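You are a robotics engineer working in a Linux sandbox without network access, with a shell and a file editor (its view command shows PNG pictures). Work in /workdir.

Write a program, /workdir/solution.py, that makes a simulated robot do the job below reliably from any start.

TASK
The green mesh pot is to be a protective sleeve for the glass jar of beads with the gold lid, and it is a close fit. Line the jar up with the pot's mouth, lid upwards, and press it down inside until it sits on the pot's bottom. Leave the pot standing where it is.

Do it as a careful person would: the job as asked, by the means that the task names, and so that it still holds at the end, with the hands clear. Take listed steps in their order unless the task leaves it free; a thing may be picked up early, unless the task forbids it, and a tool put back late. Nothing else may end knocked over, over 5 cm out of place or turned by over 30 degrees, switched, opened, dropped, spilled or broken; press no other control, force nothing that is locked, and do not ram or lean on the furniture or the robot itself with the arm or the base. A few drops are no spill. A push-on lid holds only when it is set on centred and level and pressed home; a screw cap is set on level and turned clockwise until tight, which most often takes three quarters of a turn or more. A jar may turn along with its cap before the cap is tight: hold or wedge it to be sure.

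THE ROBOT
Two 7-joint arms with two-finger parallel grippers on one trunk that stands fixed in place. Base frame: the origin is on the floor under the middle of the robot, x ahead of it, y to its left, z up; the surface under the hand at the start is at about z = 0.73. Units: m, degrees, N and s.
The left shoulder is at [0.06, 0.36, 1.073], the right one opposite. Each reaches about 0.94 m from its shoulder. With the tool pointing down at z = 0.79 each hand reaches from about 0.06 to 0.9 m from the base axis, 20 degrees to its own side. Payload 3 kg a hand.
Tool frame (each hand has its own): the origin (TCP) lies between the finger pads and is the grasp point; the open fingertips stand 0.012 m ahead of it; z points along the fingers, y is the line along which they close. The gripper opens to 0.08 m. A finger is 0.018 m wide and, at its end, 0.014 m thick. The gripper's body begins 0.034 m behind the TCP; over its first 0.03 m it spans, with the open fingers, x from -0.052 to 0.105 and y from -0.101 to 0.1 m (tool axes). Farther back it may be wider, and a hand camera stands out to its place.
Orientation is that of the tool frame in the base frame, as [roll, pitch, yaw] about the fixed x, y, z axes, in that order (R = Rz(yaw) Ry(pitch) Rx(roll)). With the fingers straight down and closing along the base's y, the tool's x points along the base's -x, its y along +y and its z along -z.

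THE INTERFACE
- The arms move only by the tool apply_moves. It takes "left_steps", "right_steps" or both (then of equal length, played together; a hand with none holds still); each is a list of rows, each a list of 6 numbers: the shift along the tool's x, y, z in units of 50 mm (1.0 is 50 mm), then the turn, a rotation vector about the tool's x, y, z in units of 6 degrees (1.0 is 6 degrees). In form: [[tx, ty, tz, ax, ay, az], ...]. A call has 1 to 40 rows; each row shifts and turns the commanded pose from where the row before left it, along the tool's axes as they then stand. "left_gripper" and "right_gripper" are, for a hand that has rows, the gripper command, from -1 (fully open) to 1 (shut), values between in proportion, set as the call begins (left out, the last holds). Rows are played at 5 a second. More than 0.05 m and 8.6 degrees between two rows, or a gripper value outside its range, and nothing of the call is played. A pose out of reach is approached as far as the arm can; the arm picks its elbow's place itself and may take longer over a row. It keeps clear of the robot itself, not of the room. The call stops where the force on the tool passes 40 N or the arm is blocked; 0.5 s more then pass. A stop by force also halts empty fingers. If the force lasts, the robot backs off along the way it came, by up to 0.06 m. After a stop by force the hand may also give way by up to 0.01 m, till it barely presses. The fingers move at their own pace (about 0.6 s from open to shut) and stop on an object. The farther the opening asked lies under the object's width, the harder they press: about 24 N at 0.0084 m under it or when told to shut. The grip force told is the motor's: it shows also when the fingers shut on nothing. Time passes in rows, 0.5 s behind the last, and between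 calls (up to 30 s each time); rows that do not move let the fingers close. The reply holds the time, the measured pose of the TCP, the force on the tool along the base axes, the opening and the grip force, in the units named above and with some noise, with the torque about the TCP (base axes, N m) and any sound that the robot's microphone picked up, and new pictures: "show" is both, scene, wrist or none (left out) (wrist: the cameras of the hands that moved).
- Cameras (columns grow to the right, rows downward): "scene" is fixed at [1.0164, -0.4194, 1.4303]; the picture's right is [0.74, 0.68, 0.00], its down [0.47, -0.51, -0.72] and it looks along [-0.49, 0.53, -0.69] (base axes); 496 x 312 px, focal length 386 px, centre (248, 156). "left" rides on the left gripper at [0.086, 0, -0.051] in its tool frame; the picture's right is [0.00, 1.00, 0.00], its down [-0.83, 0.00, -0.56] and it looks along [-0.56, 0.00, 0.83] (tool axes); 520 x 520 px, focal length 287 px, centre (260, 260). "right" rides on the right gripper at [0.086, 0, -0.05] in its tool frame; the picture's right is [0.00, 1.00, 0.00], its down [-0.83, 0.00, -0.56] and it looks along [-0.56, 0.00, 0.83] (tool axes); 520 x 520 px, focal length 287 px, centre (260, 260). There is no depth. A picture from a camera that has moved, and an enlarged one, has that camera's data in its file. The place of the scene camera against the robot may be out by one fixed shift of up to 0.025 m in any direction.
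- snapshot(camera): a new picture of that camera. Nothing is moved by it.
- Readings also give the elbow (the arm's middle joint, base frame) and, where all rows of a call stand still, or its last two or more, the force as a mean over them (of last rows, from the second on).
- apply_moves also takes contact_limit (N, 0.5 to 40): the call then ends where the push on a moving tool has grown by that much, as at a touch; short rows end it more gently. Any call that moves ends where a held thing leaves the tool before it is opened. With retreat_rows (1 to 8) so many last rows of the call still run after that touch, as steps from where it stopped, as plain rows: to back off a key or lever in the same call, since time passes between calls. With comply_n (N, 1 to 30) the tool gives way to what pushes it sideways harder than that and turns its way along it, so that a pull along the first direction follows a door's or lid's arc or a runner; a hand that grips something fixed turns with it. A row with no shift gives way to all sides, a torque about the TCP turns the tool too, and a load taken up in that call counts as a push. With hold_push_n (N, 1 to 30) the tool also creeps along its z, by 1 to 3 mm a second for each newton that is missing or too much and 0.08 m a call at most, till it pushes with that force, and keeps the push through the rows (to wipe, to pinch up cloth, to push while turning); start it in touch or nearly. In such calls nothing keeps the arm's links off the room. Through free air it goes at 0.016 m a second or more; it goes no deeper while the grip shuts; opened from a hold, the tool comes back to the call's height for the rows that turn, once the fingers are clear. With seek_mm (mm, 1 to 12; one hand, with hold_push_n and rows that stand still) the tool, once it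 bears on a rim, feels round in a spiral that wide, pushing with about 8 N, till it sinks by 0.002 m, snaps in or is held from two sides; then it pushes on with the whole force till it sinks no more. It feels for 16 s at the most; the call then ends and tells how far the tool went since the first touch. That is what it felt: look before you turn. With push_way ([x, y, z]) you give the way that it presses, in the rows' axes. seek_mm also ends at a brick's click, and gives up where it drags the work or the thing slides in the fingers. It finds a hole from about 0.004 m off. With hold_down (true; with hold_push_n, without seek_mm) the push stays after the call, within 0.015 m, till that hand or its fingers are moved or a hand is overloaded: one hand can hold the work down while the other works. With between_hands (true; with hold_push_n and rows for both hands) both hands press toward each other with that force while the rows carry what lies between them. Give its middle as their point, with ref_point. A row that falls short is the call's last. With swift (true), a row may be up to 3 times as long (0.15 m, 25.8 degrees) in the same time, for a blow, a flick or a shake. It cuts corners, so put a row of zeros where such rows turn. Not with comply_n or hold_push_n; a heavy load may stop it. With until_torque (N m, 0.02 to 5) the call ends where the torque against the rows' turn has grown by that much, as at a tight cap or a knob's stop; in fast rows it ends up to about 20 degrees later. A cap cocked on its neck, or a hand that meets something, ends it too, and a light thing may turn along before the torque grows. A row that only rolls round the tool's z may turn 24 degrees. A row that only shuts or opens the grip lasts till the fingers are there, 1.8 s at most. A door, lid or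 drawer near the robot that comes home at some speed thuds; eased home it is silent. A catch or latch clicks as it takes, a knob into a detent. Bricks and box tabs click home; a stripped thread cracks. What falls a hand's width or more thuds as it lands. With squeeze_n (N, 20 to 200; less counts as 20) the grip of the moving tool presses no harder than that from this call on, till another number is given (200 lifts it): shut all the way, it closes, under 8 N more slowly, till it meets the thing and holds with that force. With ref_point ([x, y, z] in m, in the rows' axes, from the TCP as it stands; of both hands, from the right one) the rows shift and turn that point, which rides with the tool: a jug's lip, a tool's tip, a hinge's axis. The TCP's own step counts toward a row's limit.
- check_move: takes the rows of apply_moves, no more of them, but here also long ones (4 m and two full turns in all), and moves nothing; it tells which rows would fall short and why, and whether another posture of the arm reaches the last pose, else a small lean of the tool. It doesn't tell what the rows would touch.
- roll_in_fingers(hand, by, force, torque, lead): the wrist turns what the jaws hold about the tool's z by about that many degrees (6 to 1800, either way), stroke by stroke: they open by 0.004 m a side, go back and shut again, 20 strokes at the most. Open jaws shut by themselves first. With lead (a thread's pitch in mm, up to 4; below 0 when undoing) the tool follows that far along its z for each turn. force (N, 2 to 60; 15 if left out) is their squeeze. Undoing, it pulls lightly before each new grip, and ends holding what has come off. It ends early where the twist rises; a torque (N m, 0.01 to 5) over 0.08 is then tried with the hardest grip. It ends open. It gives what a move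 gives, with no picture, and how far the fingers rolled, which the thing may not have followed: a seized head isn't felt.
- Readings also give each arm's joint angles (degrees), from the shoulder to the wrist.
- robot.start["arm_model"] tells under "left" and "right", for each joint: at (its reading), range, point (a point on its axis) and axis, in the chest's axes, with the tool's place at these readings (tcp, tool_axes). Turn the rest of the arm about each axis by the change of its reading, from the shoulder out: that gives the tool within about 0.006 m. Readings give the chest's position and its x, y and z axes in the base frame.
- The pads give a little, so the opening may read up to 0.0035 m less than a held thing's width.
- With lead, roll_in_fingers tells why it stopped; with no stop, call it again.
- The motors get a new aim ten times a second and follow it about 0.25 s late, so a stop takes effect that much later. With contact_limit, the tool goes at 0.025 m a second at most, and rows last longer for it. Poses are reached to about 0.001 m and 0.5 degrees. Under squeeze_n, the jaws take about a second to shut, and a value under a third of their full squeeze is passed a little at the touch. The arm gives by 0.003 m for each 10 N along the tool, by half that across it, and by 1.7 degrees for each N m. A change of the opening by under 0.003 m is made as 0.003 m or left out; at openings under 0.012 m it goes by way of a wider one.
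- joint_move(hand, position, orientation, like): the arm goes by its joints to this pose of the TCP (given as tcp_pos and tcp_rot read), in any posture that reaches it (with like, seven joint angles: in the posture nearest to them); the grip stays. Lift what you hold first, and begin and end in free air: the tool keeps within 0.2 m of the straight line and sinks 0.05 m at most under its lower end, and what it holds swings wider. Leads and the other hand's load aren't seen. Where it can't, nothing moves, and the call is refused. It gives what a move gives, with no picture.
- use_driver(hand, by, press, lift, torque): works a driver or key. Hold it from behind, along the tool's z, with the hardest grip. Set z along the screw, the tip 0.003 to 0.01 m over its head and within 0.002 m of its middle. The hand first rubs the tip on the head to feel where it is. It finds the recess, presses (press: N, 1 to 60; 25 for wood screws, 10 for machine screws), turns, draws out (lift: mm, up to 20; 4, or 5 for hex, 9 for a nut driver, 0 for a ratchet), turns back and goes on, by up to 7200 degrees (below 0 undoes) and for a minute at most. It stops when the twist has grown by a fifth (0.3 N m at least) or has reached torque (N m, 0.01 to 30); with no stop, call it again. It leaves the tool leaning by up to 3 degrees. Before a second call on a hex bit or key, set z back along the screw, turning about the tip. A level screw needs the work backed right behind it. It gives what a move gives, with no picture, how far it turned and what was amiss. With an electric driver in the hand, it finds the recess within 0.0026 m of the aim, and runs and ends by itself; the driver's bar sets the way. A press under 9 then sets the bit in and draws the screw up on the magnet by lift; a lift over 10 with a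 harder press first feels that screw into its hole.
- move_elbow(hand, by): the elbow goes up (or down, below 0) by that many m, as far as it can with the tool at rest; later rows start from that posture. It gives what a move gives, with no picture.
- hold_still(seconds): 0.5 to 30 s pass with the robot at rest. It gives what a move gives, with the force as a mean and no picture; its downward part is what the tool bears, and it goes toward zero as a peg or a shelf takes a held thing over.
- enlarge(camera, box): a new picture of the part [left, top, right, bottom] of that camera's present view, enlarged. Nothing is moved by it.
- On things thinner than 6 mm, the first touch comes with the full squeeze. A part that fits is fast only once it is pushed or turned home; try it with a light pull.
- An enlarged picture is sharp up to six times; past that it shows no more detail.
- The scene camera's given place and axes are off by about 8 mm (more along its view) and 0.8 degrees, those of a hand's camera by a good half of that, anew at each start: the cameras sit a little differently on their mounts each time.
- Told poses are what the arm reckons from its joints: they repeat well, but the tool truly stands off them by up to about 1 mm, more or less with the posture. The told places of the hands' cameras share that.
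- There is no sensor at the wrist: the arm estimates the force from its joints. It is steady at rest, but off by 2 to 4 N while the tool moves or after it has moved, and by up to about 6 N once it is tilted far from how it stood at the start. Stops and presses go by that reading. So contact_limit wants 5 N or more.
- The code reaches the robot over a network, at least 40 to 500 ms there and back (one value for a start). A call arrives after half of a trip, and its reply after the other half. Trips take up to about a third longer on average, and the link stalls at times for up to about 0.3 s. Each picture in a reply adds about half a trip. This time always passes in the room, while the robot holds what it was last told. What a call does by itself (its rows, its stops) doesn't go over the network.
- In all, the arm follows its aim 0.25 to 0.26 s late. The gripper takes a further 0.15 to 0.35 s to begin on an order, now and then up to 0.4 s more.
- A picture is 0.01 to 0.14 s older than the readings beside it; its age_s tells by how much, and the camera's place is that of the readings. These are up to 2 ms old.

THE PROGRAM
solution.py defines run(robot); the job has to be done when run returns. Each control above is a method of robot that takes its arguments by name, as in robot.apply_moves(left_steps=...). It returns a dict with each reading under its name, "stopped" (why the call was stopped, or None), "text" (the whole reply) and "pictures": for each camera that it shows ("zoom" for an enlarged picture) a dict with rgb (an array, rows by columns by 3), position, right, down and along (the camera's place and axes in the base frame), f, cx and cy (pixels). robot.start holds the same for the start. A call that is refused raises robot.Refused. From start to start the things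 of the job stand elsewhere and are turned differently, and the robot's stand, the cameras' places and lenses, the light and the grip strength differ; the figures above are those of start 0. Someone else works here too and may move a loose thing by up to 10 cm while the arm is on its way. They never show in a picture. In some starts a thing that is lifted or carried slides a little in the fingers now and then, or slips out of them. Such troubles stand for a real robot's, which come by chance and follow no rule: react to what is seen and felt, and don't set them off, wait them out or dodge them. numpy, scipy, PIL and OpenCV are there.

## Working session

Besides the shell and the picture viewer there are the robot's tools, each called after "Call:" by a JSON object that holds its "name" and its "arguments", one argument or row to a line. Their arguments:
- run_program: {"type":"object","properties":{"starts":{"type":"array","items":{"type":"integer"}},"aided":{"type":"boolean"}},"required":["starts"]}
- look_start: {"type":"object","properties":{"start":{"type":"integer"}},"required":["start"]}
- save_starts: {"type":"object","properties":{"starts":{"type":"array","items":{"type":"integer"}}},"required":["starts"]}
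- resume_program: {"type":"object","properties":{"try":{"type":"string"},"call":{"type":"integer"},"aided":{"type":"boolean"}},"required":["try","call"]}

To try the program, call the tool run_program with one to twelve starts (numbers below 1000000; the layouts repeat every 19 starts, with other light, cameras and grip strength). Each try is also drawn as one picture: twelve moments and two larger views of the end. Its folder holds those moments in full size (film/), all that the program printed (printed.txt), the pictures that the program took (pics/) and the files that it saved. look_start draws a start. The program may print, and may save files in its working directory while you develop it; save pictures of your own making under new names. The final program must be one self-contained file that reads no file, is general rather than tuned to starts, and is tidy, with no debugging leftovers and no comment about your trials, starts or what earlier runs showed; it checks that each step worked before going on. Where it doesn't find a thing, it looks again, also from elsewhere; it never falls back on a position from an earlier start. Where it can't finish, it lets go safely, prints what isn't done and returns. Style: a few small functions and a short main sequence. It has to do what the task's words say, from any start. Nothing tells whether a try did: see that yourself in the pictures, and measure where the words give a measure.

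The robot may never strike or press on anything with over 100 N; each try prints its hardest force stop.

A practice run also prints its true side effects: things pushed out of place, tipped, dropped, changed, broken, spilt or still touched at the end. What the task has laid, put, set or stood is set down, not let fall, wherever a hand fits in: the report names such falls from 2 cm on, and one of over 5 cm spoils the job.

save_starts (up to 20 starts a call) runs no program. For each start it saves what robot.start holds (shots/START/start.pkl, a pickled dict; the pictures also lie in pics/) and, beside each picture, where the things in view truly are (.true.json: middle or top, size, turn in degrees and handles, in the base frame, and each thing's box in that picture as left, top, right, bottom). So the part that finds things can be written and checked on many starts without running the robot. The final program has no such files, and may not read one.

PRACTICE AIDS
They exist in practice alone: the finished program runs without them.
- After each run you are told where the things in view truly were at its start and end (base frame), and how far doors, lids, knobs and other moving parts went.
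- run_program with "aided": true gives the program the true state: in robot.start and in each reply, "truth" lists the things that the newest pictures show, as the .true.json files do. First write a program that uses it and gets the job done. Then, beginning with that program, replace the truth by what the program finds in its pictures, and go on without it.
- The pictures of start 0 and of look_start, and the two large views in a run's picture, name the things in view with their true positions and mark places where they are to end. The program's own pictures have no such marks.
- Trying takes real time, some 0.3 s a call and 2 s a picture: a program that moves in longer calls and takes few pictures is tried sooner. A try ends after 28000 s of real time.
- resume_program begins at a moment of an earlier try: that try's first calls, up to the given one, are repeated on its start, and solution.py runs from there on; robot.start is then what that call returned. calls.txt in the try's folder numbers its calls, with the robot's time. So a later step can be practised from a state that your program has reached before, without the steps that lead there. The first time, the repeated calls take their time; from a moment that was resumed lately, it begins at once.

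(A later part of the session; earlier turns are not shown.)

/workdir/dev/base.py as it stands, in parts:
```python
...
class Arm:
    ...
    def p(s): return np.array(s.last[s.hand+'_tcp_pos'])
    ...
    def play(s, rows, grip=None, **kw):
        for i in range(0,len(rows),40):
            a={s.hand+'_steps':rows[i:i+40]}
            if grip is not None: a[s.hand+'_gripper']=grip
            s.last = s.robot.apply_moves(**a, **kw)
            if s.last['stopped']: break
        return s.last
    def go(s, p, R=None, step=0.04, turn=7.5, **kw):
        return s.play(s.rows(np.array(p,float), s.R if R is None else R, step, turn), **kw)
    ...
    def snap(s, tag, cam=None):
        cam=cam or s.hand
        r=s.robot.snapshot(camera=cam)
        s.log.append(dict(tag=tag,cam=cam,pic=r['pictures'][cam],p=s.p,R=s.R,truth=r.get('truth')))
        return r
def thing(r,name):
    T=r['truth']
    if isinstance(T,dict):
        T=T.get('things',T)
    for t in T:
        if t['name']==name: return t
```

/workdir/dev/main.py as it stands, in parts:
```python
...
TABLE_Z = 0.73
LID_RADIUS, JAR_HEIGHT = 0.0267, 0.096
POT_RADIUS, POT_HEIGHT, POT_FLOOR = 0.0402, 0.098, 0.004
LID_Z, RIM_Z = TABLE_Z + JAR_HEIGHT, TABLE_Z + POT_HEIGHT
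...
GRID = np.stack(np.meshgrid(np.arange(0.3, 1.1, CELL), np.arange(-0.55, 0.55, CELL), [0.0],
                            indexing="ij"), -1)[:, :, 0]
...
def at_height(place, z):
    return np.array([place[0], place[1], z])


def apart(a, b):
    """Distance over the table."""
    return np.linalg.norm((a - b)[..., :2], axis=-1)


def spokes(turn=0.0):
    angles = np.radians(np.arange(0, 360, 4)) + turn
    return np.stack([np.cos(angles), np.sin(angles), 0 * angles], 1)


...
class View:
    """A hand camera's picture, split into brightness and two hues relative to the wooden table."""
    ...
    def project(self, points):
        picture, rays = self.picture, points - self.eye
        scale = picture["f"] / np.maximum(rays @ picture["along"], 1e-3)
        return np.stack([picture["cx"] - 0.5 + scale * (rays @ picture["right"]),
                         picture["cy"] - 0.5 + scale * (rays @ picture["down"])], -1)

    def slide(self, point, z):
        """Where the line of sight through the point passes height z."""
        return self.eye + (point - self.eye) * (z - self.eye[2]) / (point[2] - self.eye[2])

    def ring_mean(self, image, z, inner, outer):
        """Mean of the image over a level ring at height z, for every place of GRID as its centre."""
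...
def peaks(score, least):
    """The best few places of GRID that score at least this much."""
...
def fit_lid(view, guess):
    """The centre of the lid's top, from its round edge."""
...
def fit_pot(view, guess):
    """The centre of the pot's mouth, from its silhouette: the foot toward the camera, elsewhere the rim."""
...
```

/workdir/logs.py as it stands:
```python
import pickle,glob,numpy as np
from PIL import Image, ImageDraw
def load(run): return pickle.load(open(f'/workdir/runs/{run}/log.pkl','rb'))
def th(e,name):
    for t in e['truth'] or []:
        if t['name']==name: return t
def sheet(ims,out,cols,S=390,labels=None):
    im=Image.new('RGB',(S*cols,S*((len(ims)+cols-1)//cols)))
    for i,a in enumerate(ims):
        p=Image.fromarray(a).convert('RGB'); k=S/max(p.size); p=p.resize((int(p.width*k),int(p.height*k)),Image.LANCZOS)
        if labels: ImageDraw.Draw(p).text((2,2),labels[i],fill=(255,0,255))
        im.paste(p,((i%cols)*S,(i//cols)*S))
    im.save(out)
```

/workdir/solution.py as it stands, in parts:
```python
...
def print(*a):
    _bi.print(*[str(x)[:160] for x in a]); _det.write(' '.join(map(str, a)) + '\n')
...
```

Call:
{"name": "run_program", "arguments": {
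  "starts": [104,105,106,107,108,109,110,111,112,113,114,115],
  "aided": true
}}

```text
start 104: the program ran to its end; ended at 77 s after 43 calls; force stops 0; side effects: none; picture: runs/013_start104/film.png
truly, at the start (base frame, m): bead jar middle [0.587, -0.054, 0.776], turned 163.0 degrees; hook pot middle [0.704, -0.039, 0.779], turned 14.0 degrees; leather tag middle [0.805, 0.244, 0.731], turned -82.0 degrees; lid middle [0.587, -0.054, 0.819], turned 163.0 degrees; leather tag middle [0.857, 0.24, 0.731], turned -91.0 degrees; gold strap end middle [0.57, -0.338, 0.732]; pressing board middle [0.625, 0.49, 0.741], turned -90.0 degrees; leather tag middle [0.899, 0.236, 0.731], turned -100.0 degrees; woven pouch middle [0.665, -0.326, 0.748]; woven pouch middle [0.593, -0.447, 0.747]; gold strap middle [0.684, -0.352, 0.76]
truly, at the end (base frame, m): bead jar middle [0.704, -0.04, 0.78], turned 160.0 degrees; hook pot middle [0.705, -0.038, 0.779], turned 14.0 degrees; woven pouch middle [0.593, -0.447, 0.747]; gold strap middle [0.684, -0.352, 0.76]; pressing board middle [0.625, 0.49, 0.741], turned -90.0 degrees; gold strap end middle [0.57, -0.338, 0.732]; woven pouch middle [0.665, -0.326, 0.748]; dotted lining middle [0.565, -0.578, 0.733], its own corners [[0.467, -0.512, 0.733], [0.568, -0.69, 0.734], [0.653, -0.621, 0.736], [0.573, -0.489, 0.746]], 100% lying open
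Done: the jar sits on the pot's bottom, lid upwards.

start 105: the program ran to its end; ended at 81 s after 43 calls; force stops 0; side effects: none; picture: runs/013_start105/film.png
truly, at the start (base frame, m): bead jar middle [0.565, 0.023, 0.776], turned -15.0 degrees; hook pot middle [0.718, 0.035, 0.779], turned 76.0 degrees; gold strap end middle [0.62, -0.338, 0.732]; lid middle [0.565, 0.023, 0.819], turned -15.0 degrees; woven pouch middle [0.715, -0.326, 0.748]; gold strap middle [0.734, -0.352, 0.76]; pressing board middle [0.675, 0.49, 0.741], turned -90.0 degrees; woven pouch middle [0.643, -0.447, 0.747]; leather tag middle [0.855, 0.244, 0.731], turned -82.0 degrees; gold ribbon middle [0.777, -0.208, 0.731]; crochet hook middle [0.81, -0.167, 0.732], turned -90.0 degrees; leather tag middle [0.907, 0.24, 0.731], turned -91.0 degrees; ribbon spool middle [0.856, -0.193, 0.765], turned 32.0 degrees; leather tag middle [0.949, 0.236, 0.731], turned -100.0 degrees
truly, at the end (base frame, m): bead jar middle [0.718, 0.035, 0.78], turned -8.0 degrees; hook pot middle [0.719, 0.035, 0.779], turned 76.0 degrees; woven pouch middle [0.643, -0.447, 0.747]; gold strap end middle [0.62, -0.338, 0.732]; pressing board middle [0.675, 0.49, 0.741], turned -90.0 degrees; gold strap middle [0.734, -0.352, 0.76]; woven pouch middle [0.715, -0.326, 0.748]
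Done: the jar sits on the pot's bottom, lid upwards.

start 106: the program ran to its end; ended at 392 s after 229 calls; force stops 0; side effects: none; picture: runs/013_start106/film.png
truly, at the start (base frame, m): bead jar middle [0.773, -0.073, 0.776], turned -42.0 degrees; hook pot middle [0.527, -0.028, 0.779], turned -23.0 degrees; gold strap end middle [0.57, -0.338, 0.732]; woven pouch middle [0.665, -0.326, 0.748]; woven pouch middle [0.593, -0.447, 0.747]; gold strap middle [0.684, -0.352, 0.76]; gold ribbon middle [0.727, -0.208, 0.731]; lid middle [0.773, -0.073, 0.819], turned -42.0 degrees; dotted lining middle [0.565, -0.578, 0.733], its own corners [[0.467, -0.512, 0.733], [0.568, -0.69, 0.734], [0.653, -0.621, 0.736], [0.573, -0.489, 0.746]], 100% lying open; leather tag middle [0.805, 0.244, 0.731], turned -82.0 degrees; crochet hook middle [0.76, -0.166, 0.732], turned -90.0 degrees; ribbon spool middle [0.806, -0.193, 0.765], turned 32.0 degrees
truly, at the end (base frame, m): bead jar middle [0.526, -0.03, 0.78], turned -25.0 degrees; hook pot middle [0.528, -0.027, 0.779], turned -23.0 degrees; woven pouch middle [0.593, -0.447, 0.747]; gold strap middle [0.684, -0.352, 0.76]; pressing board middle [0.625, 0.49, 0.741], turned -90.0 degrees; gold strap end middle [0.57, -0.338, 0.732]; woven pouch middle [0.665, -0.326, 0.748]; dotted lining middle [0.565, -0.578, 0.733], its own corners [[0.467, -0.512, 0.733], [0.568, -0.69, 0.734], [0.653, -0.621, 0.736], [0.573, -0.489, 0.746]], 100% lying open
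Setback: the right hand did not arrive: stopped in row 6 (right hand): the held thing left the tool; the commanded pose is now the measured one.
Setback: the right hand did not arrive: stopped in row 4 (right hand): the held thing left the tool; the commanded pose is now the measured one.
Setback: the right hand did not arrive: stopped in row 4 (right hand): the held thing left the tool; the commanded pose is now the measured one.
Setback: the right hand did not arrive: stopped in row 6 (right hand): the held thing left the tool; the commanded pose is now the measured one.
Setback: the right hand did not arrive: stopped in row 6 (right hand): the held thing left the tool; the commanded pose is now the measured one.
Setback: the right hand did not arrive: stopped in row 5 (right hand): the held thing left the tool; the commanded pose is now the measured one.
Done: the jar sits on the pot's bottom, lid upwards.

start 107: the program ran to its end; ended at 76 s after 43 calls; force stops 0; side effects: none; picture: runs/013_start107/film.png
truly, at the start (base frame, m): bead jar middle [0.722, -0.107, 0.776], turned 165.0 degrees; hook pot middle [0.589, -0.043, 0.779], turned 51.0 degrees; lid middle [0.722, -0.107, 0.819], turned 165.0 degrees; gold strap end middle [0.57, -0.388, 0.732]; leather tag middle [0.805, 0.194, 0.731], turned -82.0 degrees; pressing board middle [0.625, 0.44, 0.741], turned -90.0 degrees; woven pouch middle [0.665, -0.376, 0.748]; gold strap middle [0.684, -0.402, 0.76]; woven pouch middle [0.593, -0.497, 0.747]; leather tag middle [0.857, 0.19, 0.731], turned -91.0 degrees; gold ribbon middle [0.727, -0.258, 0.731]
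truly, at the end (base frame, m): bead jar middle [0.59, -0.043, 0.78], turned 175.0 degrees; hook pot middle [0.59, -0.042, 0.779], turned 51.0 degrees; woven pouch middle [0.593, -0.497, 0.747]; gold strap middle [0.684, -0.402, 0.76]; pressing board middle [0.625, 0.44, 0.741], turned -90.0 degrees; gold strap end middle [0.57, -0.388, 0.732]; woven pouch middle [0.665, -0.376, 0.748]
Done: the jar sits on the pot's bottom, lid upwards.

start 108: the program ran to its end; ended at 79 s after 43 calls; force stops 0; side effects: none; picture: runs/013_start108/film.png
truly, at the start (base frame, m): bead jar middle [0.822, -0.004, 0.776], turned -130.0 degrees; hook pot middle [0.563, -0.183, 0.779], turned -103.0 degrees; lid middle [0.822, -0.004, 0.819], turned -130.0 degrees; gold strap end middle [0.62, -0.338, 0.732]; woven pouch middle [0.643, -0.447, 0.747]; gold strap middle [0.734, -0.352, 0.76]; woven pouch middle [0.715, -0.326, 0.748]; leather tag middle [0.855, 0.244, 0.731], turned -82.0 degrees; gold ribbon middle [0.777, -0.208, 0.731]; leather tag middle [0.907, 0.24, 0.731], turned -91.0 degrees; dotted lining middle [0.615, -0.578, 0.733], its own corners [[0.517, -0.512, 0.733], [0.618, -0.69, 0.734], [0.703, -0.621, 0.736], [0.623, -0.489, 0.746]], 100% lying open; crochet hook middle [0.81, -0.167, 0.732], turned -90.0 degrees; flowered ribbon end middle [0.801, -0.518, 0.734]; ribbon spool middle [0.856, -0.193, 0.765], turned 32.0 degrees
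truly, at the end (base frame, m): bead jar middle [0.562, -0.183, 0.78], turned -136.0 degrees; hook pot middle [0.563, -0.183, 0.779], turned -103.0 degrees; lid middle [0.562, -0.183, 0.823], turned -136.0 degrees; woven pouch middle [0.643, -0.447, 0.747]; gold strap end middle [0.62, -0.338, 0.732]; pressing board middle [0.675, 0.49, 0.741], turned -90.0 degrees; gold strap middle [0.734, -0.352, 0.76]; woven pouch middle [0.715, -0.326, 0.748]
Done: the jar sits on the pot's bottom, lid upwards.

start 109: the program ran to its end; ended at 124 s after 64 calls; force stops 0; side effects: none; picture: runs/013_start109/film.png
truly, at the start (base frame, m): bead jar middle [0.805, 0.145, 0.776], turned -130.0 degrees; hook pot middle [0.843, -0.101, 0.779], turned -135.0 degrees; lid middle [0.805, 0.145, 0.819], turned -130.0 degrees; pressing board middle [0.725, 0.44, 0.741], turned -90.0 degrees; gold strap end middle [0.67, -0.388, 0.732]; woven pouch middle [0.765, -0.376, 0.748]; gold ribbon middle [0.827, -0.258, 0.731]; gold strap middle [0.784, -0.402, 0.76]
truly, at the end (base frame, m): bead jar middle [0.842, -0.102, 0.78], turned -152.0 degrees; hook pot middle [0.843, -0.101, 0.779], turned -136.0 degrees; woven pouch middle [0.693, -0.497, 0.747]; gold strap end middle [0.67, -0.388, 0.732]; pressing board middle [0.725, 0.44, 0.741], turned -90.0 degrees
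Done: the jar sits on the pot's bottom, lid upwards.

start 110: the program ran to its end; ended at 75 s after 43 calls; force stops 0; side effects: none; picture: runs/013_start110/film.png
truly, at the start (base frame, m): bead jar middle [0.789, 0.144, 0.776], turned 147.0 degrees; hook pot middle [0.665, 0.151, 0.779], turned -133.0 degrees; pressing board middle [0.675, 0.49, 0.741], turned -90.0 degrees; gold ribbon middle [0.777, -0.208, 0.731]; lid middle [0.789, 0.144, 0.819], turned 147.0 degrees; gold strap end middle [0.62, -0.338, 0.732]; woven pouch middle [0.715, -0.326, 0.748]; crochet hook middle [0.81, -0.167, 0.732], turned -90.0 degrees; gold strap middle [0.734, -0.352, 0.76]; ribbon spool middle [0.856, -0.193, 0.765], turned 32.0 degrees
truly, at the end (base frame, m): bead jar middle [0.663, 0.152, 0.78], turned 144.0 degrees; hook pot middle [0.665, 0.151, 0.779], turned -133.0 degrees; woven pouch middle [0.643, -0.447, 0.747]; pressing board middle [0.675, 0.49, 0.741], turned -90.0 degrees; gold strap end middle [0.62, -0.338, 0.732]; lid middle [0.663, 0.152, 0.823], turned 144.0 degrees; gold strap middle [0.734, -0.352, 0.76]; woven pouch middle [0.715, -0.326, 0.748]
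truly, parts that move: eyelet press ram slides from 0 (shut) to 22 (open) mm: -0 at the start, -0 to -0 on the way, -0 at the end
Done: the jar sits on the pot's bottom, lid upwards.

start 111: the program ran to its end; ended at 78 s after 43 calls; force stops 0; side effects: none; picture: runs/013_start111/film.png
truly, at the start (base frame, m): bead jar middle [0.703, -0.042, 0.776], turned -178.0 degrees; hook pot middle [0.629, -0.195, 0.779], turned 140.0 degrees; lid middle [0.703, -0.042, 0.819], turned -178.0 degrees; gold strap end middle [0.67, -0.388, 0.732]; leather tag middle [0.905, 0.194, 0.731], turned -82.0 degrees; woven pouch middle [0.693, -0.497, 0.747]; pressing board middle [0.725, 0.44, 0.741], turned -90.0 degrees; woven pouch middle [0.765, -0.376, 0.748]; gold strap middle [0.784, -0.402, 0.76]; leather tag middle [0.957, 0.19, 0.731], turned -91.0 degrees
truly, at the end (base frame, m): bead jar middle [0.627, -0.195, 0.78], turned 172.0 degrees; hook pot middle [0.63, -0.195, 0.779], turned 140.0 degrees; lid middle [0.627, -0.195, 0.823], turned 172.0 degrees; woven pouch middle [0.693, -0.497, 0.747]; gold strap end middle [0.67, -0.388, 0.732]; pressing board middle [0.725, 0.44, 0.741], turned -90.0 degrees
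Done: the jar sits on the pot's bottom, lid upwards.

start 112: the program ran to its end; ended at 79 s after 43 calls; force stops 0; side effects: none; picture: runs/013_start112/film.png
truly, at the start (base frame, m): bead jar middle [0.836, 0.091, 0.776], turned -58.0 degrees; hook pot middle [0.669, -0.096, 0.779], turned 18.0 degrees; pressing board middle [0.725, 0.44, 0.741], turned -90.0 degrees; gold strap end middle [0.67, -0.388, 0.732]; lid middle [0.836, 0.091, 0.819], turned -58.0 degrees; woven pouch middle [0.765, -0.376, 0.748]; gold strap middle [0.784, -0.402, 0.76]; woven pouch middle [0.693, -0.497, 0.747]
truly, at the end (base frame, m): bead jar middle [0.665, -0.096, 0.78], turned -75.0 degrees; hook pot middle [0.669, -0.096, 0.779], turned 18.0 degrees; woven pouch middle [0.693, -0.497, 0.747]; gold strap end middle [0.67, -0.388, 0.732]; pressing board middle [0.725, 0.44, 0.741], turned -90.0 degrees
Done: the jar sits on the pot's bottom, lid upwards.

start 113: the program ran to its end; ended at 80 s after 46 calls; force stops 0; side effects: none; picture: runs/013_start113/film.png
truly, at the start (base frame, m): bead jar middle [0.712, -0.004, 0.776], turned -128.0 degrees; hook pot middle [0.674, -0.135, 0.779], turned 154.0 degrees; lid middle [0.712, -0.004, 0.819], turned -128.0 degrees; gold strap end middle [0.67, -0.388, 0.732]; woven pouch middle [0.693, -0.497, 0.747]; pressing board middle [0.725, 0.44, 0.741], turned -90.0 degrees; woven pouch middle [0.765, -0.376, 0.748]; gold strap middle [0.784, -0.402, 0.76]
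truly, at the end (base frame, m): bead jar middle [0.673, -0.136, 0.78], turned -137.0 degrees; hook pot middle [0.675, -0.134, 0.779], turned 154.0 degrees; woven pouch middle [0.693, -0.497, 0.747]; gold strap end middle [0.67, -0.388, 0.732]; pressing board middle [0.725, 0.44, 0.741], turned -90.0 degrees; lid middle [0.673, -0.136, 0.823], turned -137.0 degrees
Done: the jar sits on the pot's bottom, lid upwards.

start 114: the program ran to its end; ended at 168 s after 89 calls; force stops 0; side effects: none; picture: runs/013_start114/film.png
truly, at the start (base frame, m): bead jar middle [0.778, 0.176, 0.776], turned 168.0 degrees; hook pot middle [0.768, -0.121, 0.779], turned -142.0 degrees; lid middle [0.778, 0.176, 0.819], turned 168.0 degrees; gold strap end middle [0.62, -0.388, 0.732]; pressing board middle [0.675, 0.44, 0.741], turned -90.0 degrees; woven pouch middle [0.715, -0.376, 0.748]; gold ribbon middle [0.777, -0.258, 0.731]; gold strap middle [0.734, -0.402, 0.76]; crochet hook middle [0.81, -0.217, 0.732], turned -90.0 degrees; woven pouch middle [0.643, -0.497, 0.747]
truly, at the end (base frame, m): bead jar middle [0.771, -0.122, 0.78], turned 143.0 degrees; hook pot middle [0.769, -0.12, 0.779], turned -142.0 degrees; woven pouch middle [0.643, -0.497, 0.747]; gold strap end middle [0.62, -0.388, 0.732]; pressing board middle [0.675, 0.44, 0.741], turned -90.0 degrees; gold strap middle [0.734, -0.402, 0.76]; woven pouch middle [0.715, -0.376, 0.748]
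truly, parts that move: eyelet press ram slides from 0 (shut) to 22 (open) mm: -0 at the start, -0 to -0 on the way, -0 at the end; eyelet press lever turns from 0 (shut) to 40 (open) degrees: -0 at the start, -0 to -0 on the way, -0 at the end
Setback: the left hand did not arrive: stopped in row 4 (left hand): the held thing left the tool; the commanded pose is now the measured one.
Done: the jar sits on the pot's bottom, lid upwards.

start 115: the program ran to its end; ended at 87 s after 43 calls; force stops 0; side effects: none; picture: runs/013_start115/film.png
truly, at the start (base frame, m): bead jar middle [0.548, -0.128, 0.776], turned 82.0 degrees; hook pot middle [0.65, -0.026, 0.779], turned -91.0 degrees; lid middle [0.548, -0.128, 0.819], turned 82.0 degrees; pressing board middle [0.625, 0.44, 0.741], turned -90.0 degrees; leather tag middle [0.805, 0.194, 0.731], turned -82.0 degrees; gold strap end middle [0.57, -0.388, 0.732]; gold strap middle [0.684, -0.402, 0.76]; woven pouch middle [0.665, -0.376, 0.748]; woven pouch middle [0.593, -0.497, 0.747]; leather tag middle [0.857, 0.19, 0.731], turned -91.0 degrees; leather tag middle [0.899, 0.186, 0.731], turned -100.0 degrees; gold ribbon middle [0.727, -0.258, 0.731]
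truly, at the end (base frame, m): bead jar middle [0.649, -0.028, 0.78], turned 86.0 degrees; hook pot middle [0.65, -0.026, 0.779], turned -91.0 degrees; woven pouch middle [0.593, -0.497, 0.747]; gold strap middle [0.684, -0.402, 0.76]; pressing board middle [0.625, 0.44, 0.741], turned -90.0 degrees; gold strap end middle [0.57, -0.388, 0.732]; woven pouch middle [0.665, -0.376, 0.748]
Done: the jar sits on the pot's bottom, lid upwards.
```

```bash
cd /workdir && grep 'grip/take_jar\|carry/take_jar\|truth bead' runs/013_start106/detail.txt | cut -c1-140 | uniq | tail -42 | grep -v '^$' | head -30; cat dev/e4.py; head -c 2500 runs/006_start10/printed.txt; head -20 runs/013_start106/calls.txt | cut -c1-150
```

```text
      truth bead jar [0.773, -0.073, 0.776] tilt 0
  44.0 r grip/take_jar n1 [0.7736, -0.0725, 0.8272] [-179.9, 0.0, 21.2] F[1.3, 1.8, 1.0] w0.0533 
  45.9 r go/carry/take_jar n6 [0.7734, -0.0728, 0.9253] [179.6, -0.1, 21.7] F[0.2, 1.5, 0.8] w0.0 stopped in row 6 (right hand): the held th
      truth bead jar [0.77, -0.07, 0.776] tilt 0
 101.8 r grip/take_jar n1 [0.7702, -0.0691, 0.8273] [-179.7, -0.1, 22.1] F[1.0, 0.9, 2.2] w0.0533 
 103.6 r go/carry/take_jar n6 [0.77, -0.0691, 0.9012] [-179.8, 0.2, 21.9] F[-0.6, -1.3, 0.7] w0.0 stopped in row 4 (right hand): the held th
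      truth bead jar [0.77, -0.067, 0.776] tilt 0
 151.1 r grip/take_jar n1 [0.7701, -0.0667, 0.8265] [-180.0, -0.1, 22.3] F[0.4, 0.0, 2.3] w0.0533 
 152.6 r go/carry/take_jar n6 [0.7708, -0.067, 0.8978] [179.9, 0.1, 21.9] F[-0.4, 0.7, -0.6] w0.0374 stopped in row 4 (right hand): the held
      truth bead jar [0.77, -0.066, 0.776] tilt 0
 193.6 r grip/take_jar n1 [0.77, -0.0657, 0.8265] [-180.0, -0.1, 22.4] F[0.2, 0.2, 0.6] w0.0533 
 195.8 r go/carry/take_jar n6 [0.7713, -0.0659, 0.9266] [180.0, 0.2, 22.4] F[0.1, -0.6, 0.4] w0.0 stopped in row 6 (right hand): the held th
      truth bead jar [0.77, -0.067, 0.776] tilt 0
 252.7 r grip/take_jar n1 [0.7699, -0.0672, 0.8267] [-179.8, -0.1, 21.8] F[-1.0, 0.4, 1.3] w0.0532 
 254.8 r go/carry/take_jar n6 [0.7703, -0.0665, 0.9266] [-179.9, 0.0, 21.9] F[0.3, -0.7, 1.1] w0.0 stopped in row 6 (right hand): the held t
      truth bead jar [0.766, -0.057, 0.776] tilt 0
 302.2 r grip/take_jar n1 [0.7663, -0.0564, 0.8271] [-179.8, 0.0, 22.9] F[-0.6, 1.2, -0.4] w0.0532 
 304.0 r go/carry/take_jar n6 [0.7669, -0.0566, 0.9064] [179.9, 0.0, 22.9] F[2.0, 1.7, 0.3] w0.0028 stopped in row 5 (right hand): the held 
      truth bead jar [0.765, -0.054, 0.776] tilt 0
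 343.7 r grip/take_jar n1 [0.7649, -0.0534, 0.8272] [179.8, 0.1, 23.6] F[1.2, 1.3, 0.1] w0.0532 
 345.9 r go/carry/take_jar n6 [0.7658, -0.0539, 0.9438] [179.9, 0.1, 23.5] F[1.4, 0.3, -4.1] w0.0532 
      truth bead jar [0.527, -0.029, 0.894] tilt 0
      truth bead jar [0.526, -0.03, 0.78] tilt 0
SH={'left':np.array([0.06,0.36,1.073]),'right':np.array([0.06,-0.36,1.073])}
def head(hand,p):
    d=np.asarray(p)-SH[hand]; return np.degrees(np.arctan2(d[1],d[0]))
def run(robot):
    j=np.array(thing(robot.start,'bead jar')['centre'])
    hand='left' if j[1]>0 else 'right'
    a=Arm(robot,hand)
    R=tool_rot(head(hand,j),0)
    for k in range(3):
        a.go([j[0],j[1],0.9],R,grip=-1)
        j=np.array(thing(a.snap('x'),'bead jar')['centre'])
        a.go([j[0],j[1],0.87],R)
        a.go([j[0],j[1],0.8255],R,step=0.02)
        a.play([[0]*6],grip=1)
        out=['F%.0f'%a.last[hand+'_gripper_force']]
        for z in (0.835,0.85,0.87,0.9,0.94,0.94,0.94,0.94,0.88,0.828):
            a.go([j[0],j[1],z],R,step=0.02)
            t=thing(a.snap('x'),'bead jar')
            out.append('%.1fs z%.3f rel%.1f F%.0f|'%(a.last['time_s'],a.p[2],1000*(t['centre'][2]-a.p[2]),a.last[hand+'_gripper_force']))
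            if a.last[hand+'_grip_width']<0.05: break
        print(' '.join(out))
        a.play([[0]*6],grip=-1)
        if k==1: break
F42 6.7s z0.834 rel-48.2 F42| 7.7s z0.850 rel-48.0 F42| 8.8s z0.871 rel-48.9 F42| 10.3s z0.900 rel-123.8 F0|
F42 17.4s z0.834 rel-49.1 F42| 18.5s z0.850 rel-47.9 F42| 19.6s z0.870 rel-49.3 F42| 20.8s z0.900 rel-48.9 F42| 22.1s z0.940 rel-48.8 F42| 23.1s z0.940 rel-49.2 F42| 24.1s z0.940 rel-49.3 F42| 25.1s z0.940 rel-48.8 F42| 26.5s z0.880 rel-48.9 F42| 27.9s z0.828 rel-48.8 F42|
1 7.2 s apply_moves
2 8.4 s apply_moves
3 8.8 s snapshot
4 16.5 s apply_moves
5 17.6 s apply_moves
6 18.0 s snapshot
7 21.5 s apply_moves
8 25.6 s apply_moves
9 26.7 s apply_moves
10 27.2 s snapshot
11 31.4 s apply_moves
12 32.5 s apply_moves
13 32.9 s snapshot
14 34.8 s apply_moves
15 36.0 s apply_moves
16 36.4 s snapshot
17 39.9 s apply_moves
18 41.0 s apply_moves
19 41.5 s snapshot
20 44.0 s apply_moves
```

```bash
cd /workdir && cat > dev/e6.py <<'EOF'

def run(robot):
    a=Arm(robot,'right'); R=a.R
    def jar(): return thing(a.snap('x'),'bead jar')
    for k,z in enumerate([0.820,0.820,0.820,0.820,0.827,0.827,0.820,0.820,0.827,0.827]):
        j=np.array(jar()['centre'])
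        a.go([j[0],j[1],0.86],R,grip=-1); a.go([j[0],j[1],z],R,step=0.02)
        a.play([[0]*6],grip=1); z0=a.p[2]; F=a.last['right_gripper_force']; w=a.last['right_grip_width']
        a.go([j[0],j[1],0.944],R,step=0.02)
        t=jar(); held=a.last['right_grip_width']>0.05
        print('z%.4f F%.0f w%.4f'%(z0,F,w),'held' if held else 'LOST at %.3f'%a.p[2],'slide %.1f tilt %s'%(1000*(t['centre'][2]-a.p[2]-(j[2]-z0)),t['tilt']) if held else '')
        if held: a.go([j[0],j[1],z0-0.003],R,step=0.01,contact_limit=10)
        a.play([[0]*6],grip=-1); a.go([j[0],j[1],0.9],R)
EOF
cat dev/base.py dev/e6.py > solution.py
```

```text
(no output)
```

Call:
{"name": "resume_program", "arguments": {
  "try": "013_start106",
  "call": 18,
  "aided": true
}}

```text
start 106: the program ran to its end; ended at 178 s after 84 calls; force stops 0; side effects: none; picture: runs/014_start106/film.png
truly, at the start (base frame, m): bead jar middle [0.773, -0.073, 0.776], turned -42.0 degrees; hook pot middle [0.527, -0.028, 0.779], turned -23.0 degrees; gold strap end middle [0.57, -0.338, 0.732]; woven pouch middle [0.665, -0.326, 0.748]; woven pouch middle [0.593, -0.447, 0.747]; gold strap middle [0.684, -0.352, 0.76]; gold ribbon middle [0.727, -0.208, 0.731]; lid middle [0.773, -0.073, 0.819], turned -42.0 degrees; dotted lining middle [0.565, -0.578, 0.733], its own corners [[0.467, -0.512, 0.733], [0.568, -0.69, 0.734], [0.653, -0.621, 0.736], [0.573, -0.489, 0.746]], 100% lying open; leather tag middle [0.805, 0.244, 0.731], turned -82.0 degrees; crochet hook middle [0.76, -0.166, 0.732], turned -90.0 degrees; ribbon spool middle [0.806, -0.193, 0.765], turned 32.0 degrees
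truly, at the end (base frame, m): bead jar middle [0.776, -0.061, 0.776], turned -34.0 degrees; hook pot middle [0.527, -0.028, 0.779], turned -23.0 degrees; lid middle [0.776, -0.061, 0.819], turned -34.0 degrees; ribbon spool middle [0.806, -0.193, 0.765], turned 32.0 degrees; crochet hook middle [0.76, -0.166, 0.732], turned -90.0 degrees; gold ribbon middle [0.727, -0.208, 0.731]; weaving comb middle [0.876, -0.198, 0.732], turned -90.0 degrees; yarn strand middle [0.956, -0.09, 0.731]; rust-red yarn hank middle [0.945, -0.15, 0.739]; mustard-yellow yarn hank middle [0.97, -0.101, 0.737], turned -90.0 degrees; small card loom middle [0.954, 0.026, 0.732], turned -90.0 degrees; flecked grey yarn hank middle [0.99, -0.12, 0.743], turned -90.0 degrees; oatmeal yarn hank middle [0.996, -0.154, 0.743], turned -90.0 degrees; rainbow yarn hank middle [0.857, -0.283, 0.737], turned -90.0 degrees; beige-yarn braiding disc middle [1.017, -0.131, 0.759], turned -90.0 degrees; yarn strand middle [0.993, -0.178, 0.74]
z0.8194 F37 w0.0535 LOST at 0.914 
z0.8190 F37 w0.0535 LOST at 0.889 
z0.8202 F37 w0.0533 LOST at 0.888 
z0.8195 F37 w0.0535 LOST at 0.910 
z0.8274 F37 w0.0531 LOST at 0.933 
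z0.8268 F38 w0.0529 LOST at 0.906 
z0.8197 F37 w0.0532 held slide 0.3 tilt 0
z0.8205 F37 w0.0532 held slide 1.1 tilt 0
z0.8268 F37 w0.0529 held slide 0.1 tilt 0
z0.8268 F37 w0.0528 held slide 1.5 tilt 0
```

```bash
cd /workdir && cat > ev10.py <<'EOF'
import sys,glob; sys.path.insert(0,'dev')
import logs
from main import *
from multiprocessing import Pool
np.set_printoptions(precision=2,suppress=True,linewidth=200)
def one(f):
    out=[]; r=f.split('/')[1]; J=P=None
    for k,e in enumerate(logs.load(r)):
        if logs.th(e,'bead jar'): J=np.array(logs.th(e,'bead jar')['centre'])+[0,0,0.0495]
        if logs.th(e,'hook pot'): P=np.array(logs.th(e,'hook pot')['centre'])+[0,0,0.049]
        if J is None or P is None: continue
        v=View(e['pic'],e['R'],np.zeros(3)); t=e['tag']
        def lid(z,name):
            s=v.ring_mean(v.gold,z,0,0.025)-v.ring_mean(v.gold,z,0.029,0.037); near=apart(GRID,J)<0.025
            c,q=fit_lid(v,at_height(next(peaks(np.where(near,s,0),-1)),z))
            out.append((name,r,k,s[near].max(),q,abs(c[2]-z),s[~(apart(GRID,J)<0.05)&~(apart(GRID,P)<0.05)].max()))
        def pot(name):
            s=sum(v.ring_mean(v.green,z,i,0.04)-v.ring_mean(v.green,z,0.043,0.048) for z,i in((RIM_Z,0.0355),(TABLE_Z,0.03))); near=apart(GRID,P)<0.025
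            c,q=fit_pot(v,at_height(next(peaks(np.where(near,s,0),-1)),RIM_Z))
            out.append((name,r,k,s[near].max(),q,abs(c[2]-RIM_Z),s[~(apart(GRID,P)<0.1)].max())); return v.slide(c,RIM_Z)
        vis=lambda X:(lambda u:40<u[0]<480 and 40<u[1]<340)(v.project(X))
        if 'survey' in t:
            if vis(J) and apart(J,P)>0.02: lid(LID_Z,'survey lid')
            if vis(P): pot('survey pot')
        elif 'sight_lid' in t:
            if vis(J): lid(LID_Z,'close lid')
        elif 'take_jar' in t: lid(e['p'][2],'open-hand lid')
        elif 'line_up' in t:
            lid(e['p'][2],'held lid')
            if apart(e['p'],P)<0.02: pot('held pot')
        elif 'see_jar' in t:
            p=pot('full pot'); g=v.ring_mean(v.gold,LID_Z+POT_FLOOR,0,0.022)[apart(GRID,p)<0.008].max(); out.append(('gold in pot',r,k,g,1,0,0))
    return out
if __name__=='__main__':
    fs=sorted(sum([glob.glob('runs/%s*/log.pkl'%a) for a in sys.argv[1:]],[]))
    R=sum(Pool(4).map(one,fs),[])
    for n in sorted({r[0] for r in R}):
        X=[r for r in R if r[0]==n]; A=np.array([r[3:] for r in X])
        w=lambda i:'%s_%d'%X[i][1:3]
        print('%-14s n%3d score low'%(n,len(X)),np.sort(A[:,0])[:3],w(A[:,0].argmin()),'seen low',np.sort(A[:,1])[:3],w(A[:,1].argmin()),'dz max %.3f other max %.2f'%(A[:,2].max(),A[:,3].max()))
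EOF
time python ev10.py 010 011 012 013
```

```text
close lid      n124 score low [0.69 0.76 0.79] 011_start33_2 seen low [0.67 0.71 0.74] 011_start27_8 dz max 0.013 other max 0.51
full pot       n 48 score low [0.45 0.46 0.6 ] 013_start109_11 seen low [0.9  0.92 0.92] 011_start32_8 dz max 0.013 other max 0.19
gold in pot    n 48 score low [0.92 0.93 0.95] 011_start38_7 seen low [1. 1. 1.] 010_start23_7 dz max 0.000 other max 0.00
held lid       n 31 score low [0.59 0.6  0.6 ] 011_start33_11 seen low [0.2  0.4  0.43] 013_start106_54 dz max 0.012 other max 0.34
held pot       n 28 score low [0.69 0.69 0.75] 013_start109_10 seen low [0.48 0.51 0.51] 011_start33_10 dz max 0.014 other max 0.14
open-hand lid  n 41 score low [0.57 0.66 0.67] 011_start33_9 seen low [0.27 0.58 0.58] 012_start21_12 dz max 0.012 other max 0.50
survey lid     n 68 score low [0.46 0.54 0.57] 013_start106_48 seen low [0.6  0.64 0.8 ] 013_start106_48 dz max 0.022 other max 0.54
survey pot     n 81 score low [0.58 0.96 0.96] 012_start21_17 seen low [0.42 0.44 0.46] 012_start21_17 dz max 0.020 other max 0.46
real	1m43.776s
user	2m54.810s
sys	0m5.452s
```

```bash
cd /workdir && cat > ev11.py <<'EOF'
import sys,glob; sys.path.insert(0,'dev')
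import logs
from main import *
ims=[];lab=[]
for a in sys.argv[1:]:
    name,kind=a.split(':'); r,k=name.rsplit('_',1); L=logs.load(r); e=L[int(k)]
    for x in L[:int(k)+1]:
        if logs.th(x,'bead jar'): J=np.array(logs.th(x,'bead jar')['centre'])+[0,0,0.0495]
        if logs.th(x,'hook pot'): P=np.array(logs.th(x,'hook pot')['centre'])+[0,0,0.049]
    v=View(e['pic'],e['R'],np.zeros(3)); im=e['pic']['rgb'].copy()
    if kind=='l':
        z=J[2]; s=v.ring_mean(v.gold,z,0,0.025)-v.ring_mean(v.gold,z,0.029,0.037)
        c,q=fit_lid(v,at_height(next(peaks(np.where(apart(GRID,J)<0.025,s,0),-1)),z)); pts=c+LID_RADIUS*spokes(); m=v.gold; T=J
    else:
        s=sum(v.ring_mean(v.green,z,i,0.04)-v.ring_mean(v.green,z,0.043,0.048) for z,i in((RIM_Z,0.0355),(TABLE_Z,0.03)))
        c,q=fit_pot(v,at_height(next(peaks(np.where(apart(GRID,P)<0.025,s,0),-1)),RIM_Z)); pts=c+POT_RADIUS*spokes(); m=v.green; T=P
    u0=v.project(T); h=int(max(50,1.7*np.abs(v.project(pts)-u0).max()))
    crop=lambda a:cv2.resize(cv2.getRectSubPix(a,(2*h,2*h),tuple(map(float,u0))),(260,260),interpolation=cv2.INTER_CUBIC)
    a=crop(im)
    for u in (v.project(pts)[::2]-u0)*130/h+130: cv2.circle(a,(int(u[0]),int(u[1])),1,(255,0,255),-1)
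    ims+=[a,crop((m*255).astype(np.uint8))]; lab+=[name,'%.2f %s'%(q,np.round((c-T)*1000))]
logs.sheet(ims,'pics/g.png',6,260,lab)
EOF
python ev11.py 011_start27_8:l 011_start33_2:l 011_start33_11:l 013_start106_54:l 012_start21_12:l 013_start106_48:l 013_start109_11:p 012_start21_17:p 011_start33_10:p
```

```text
(no output)
```

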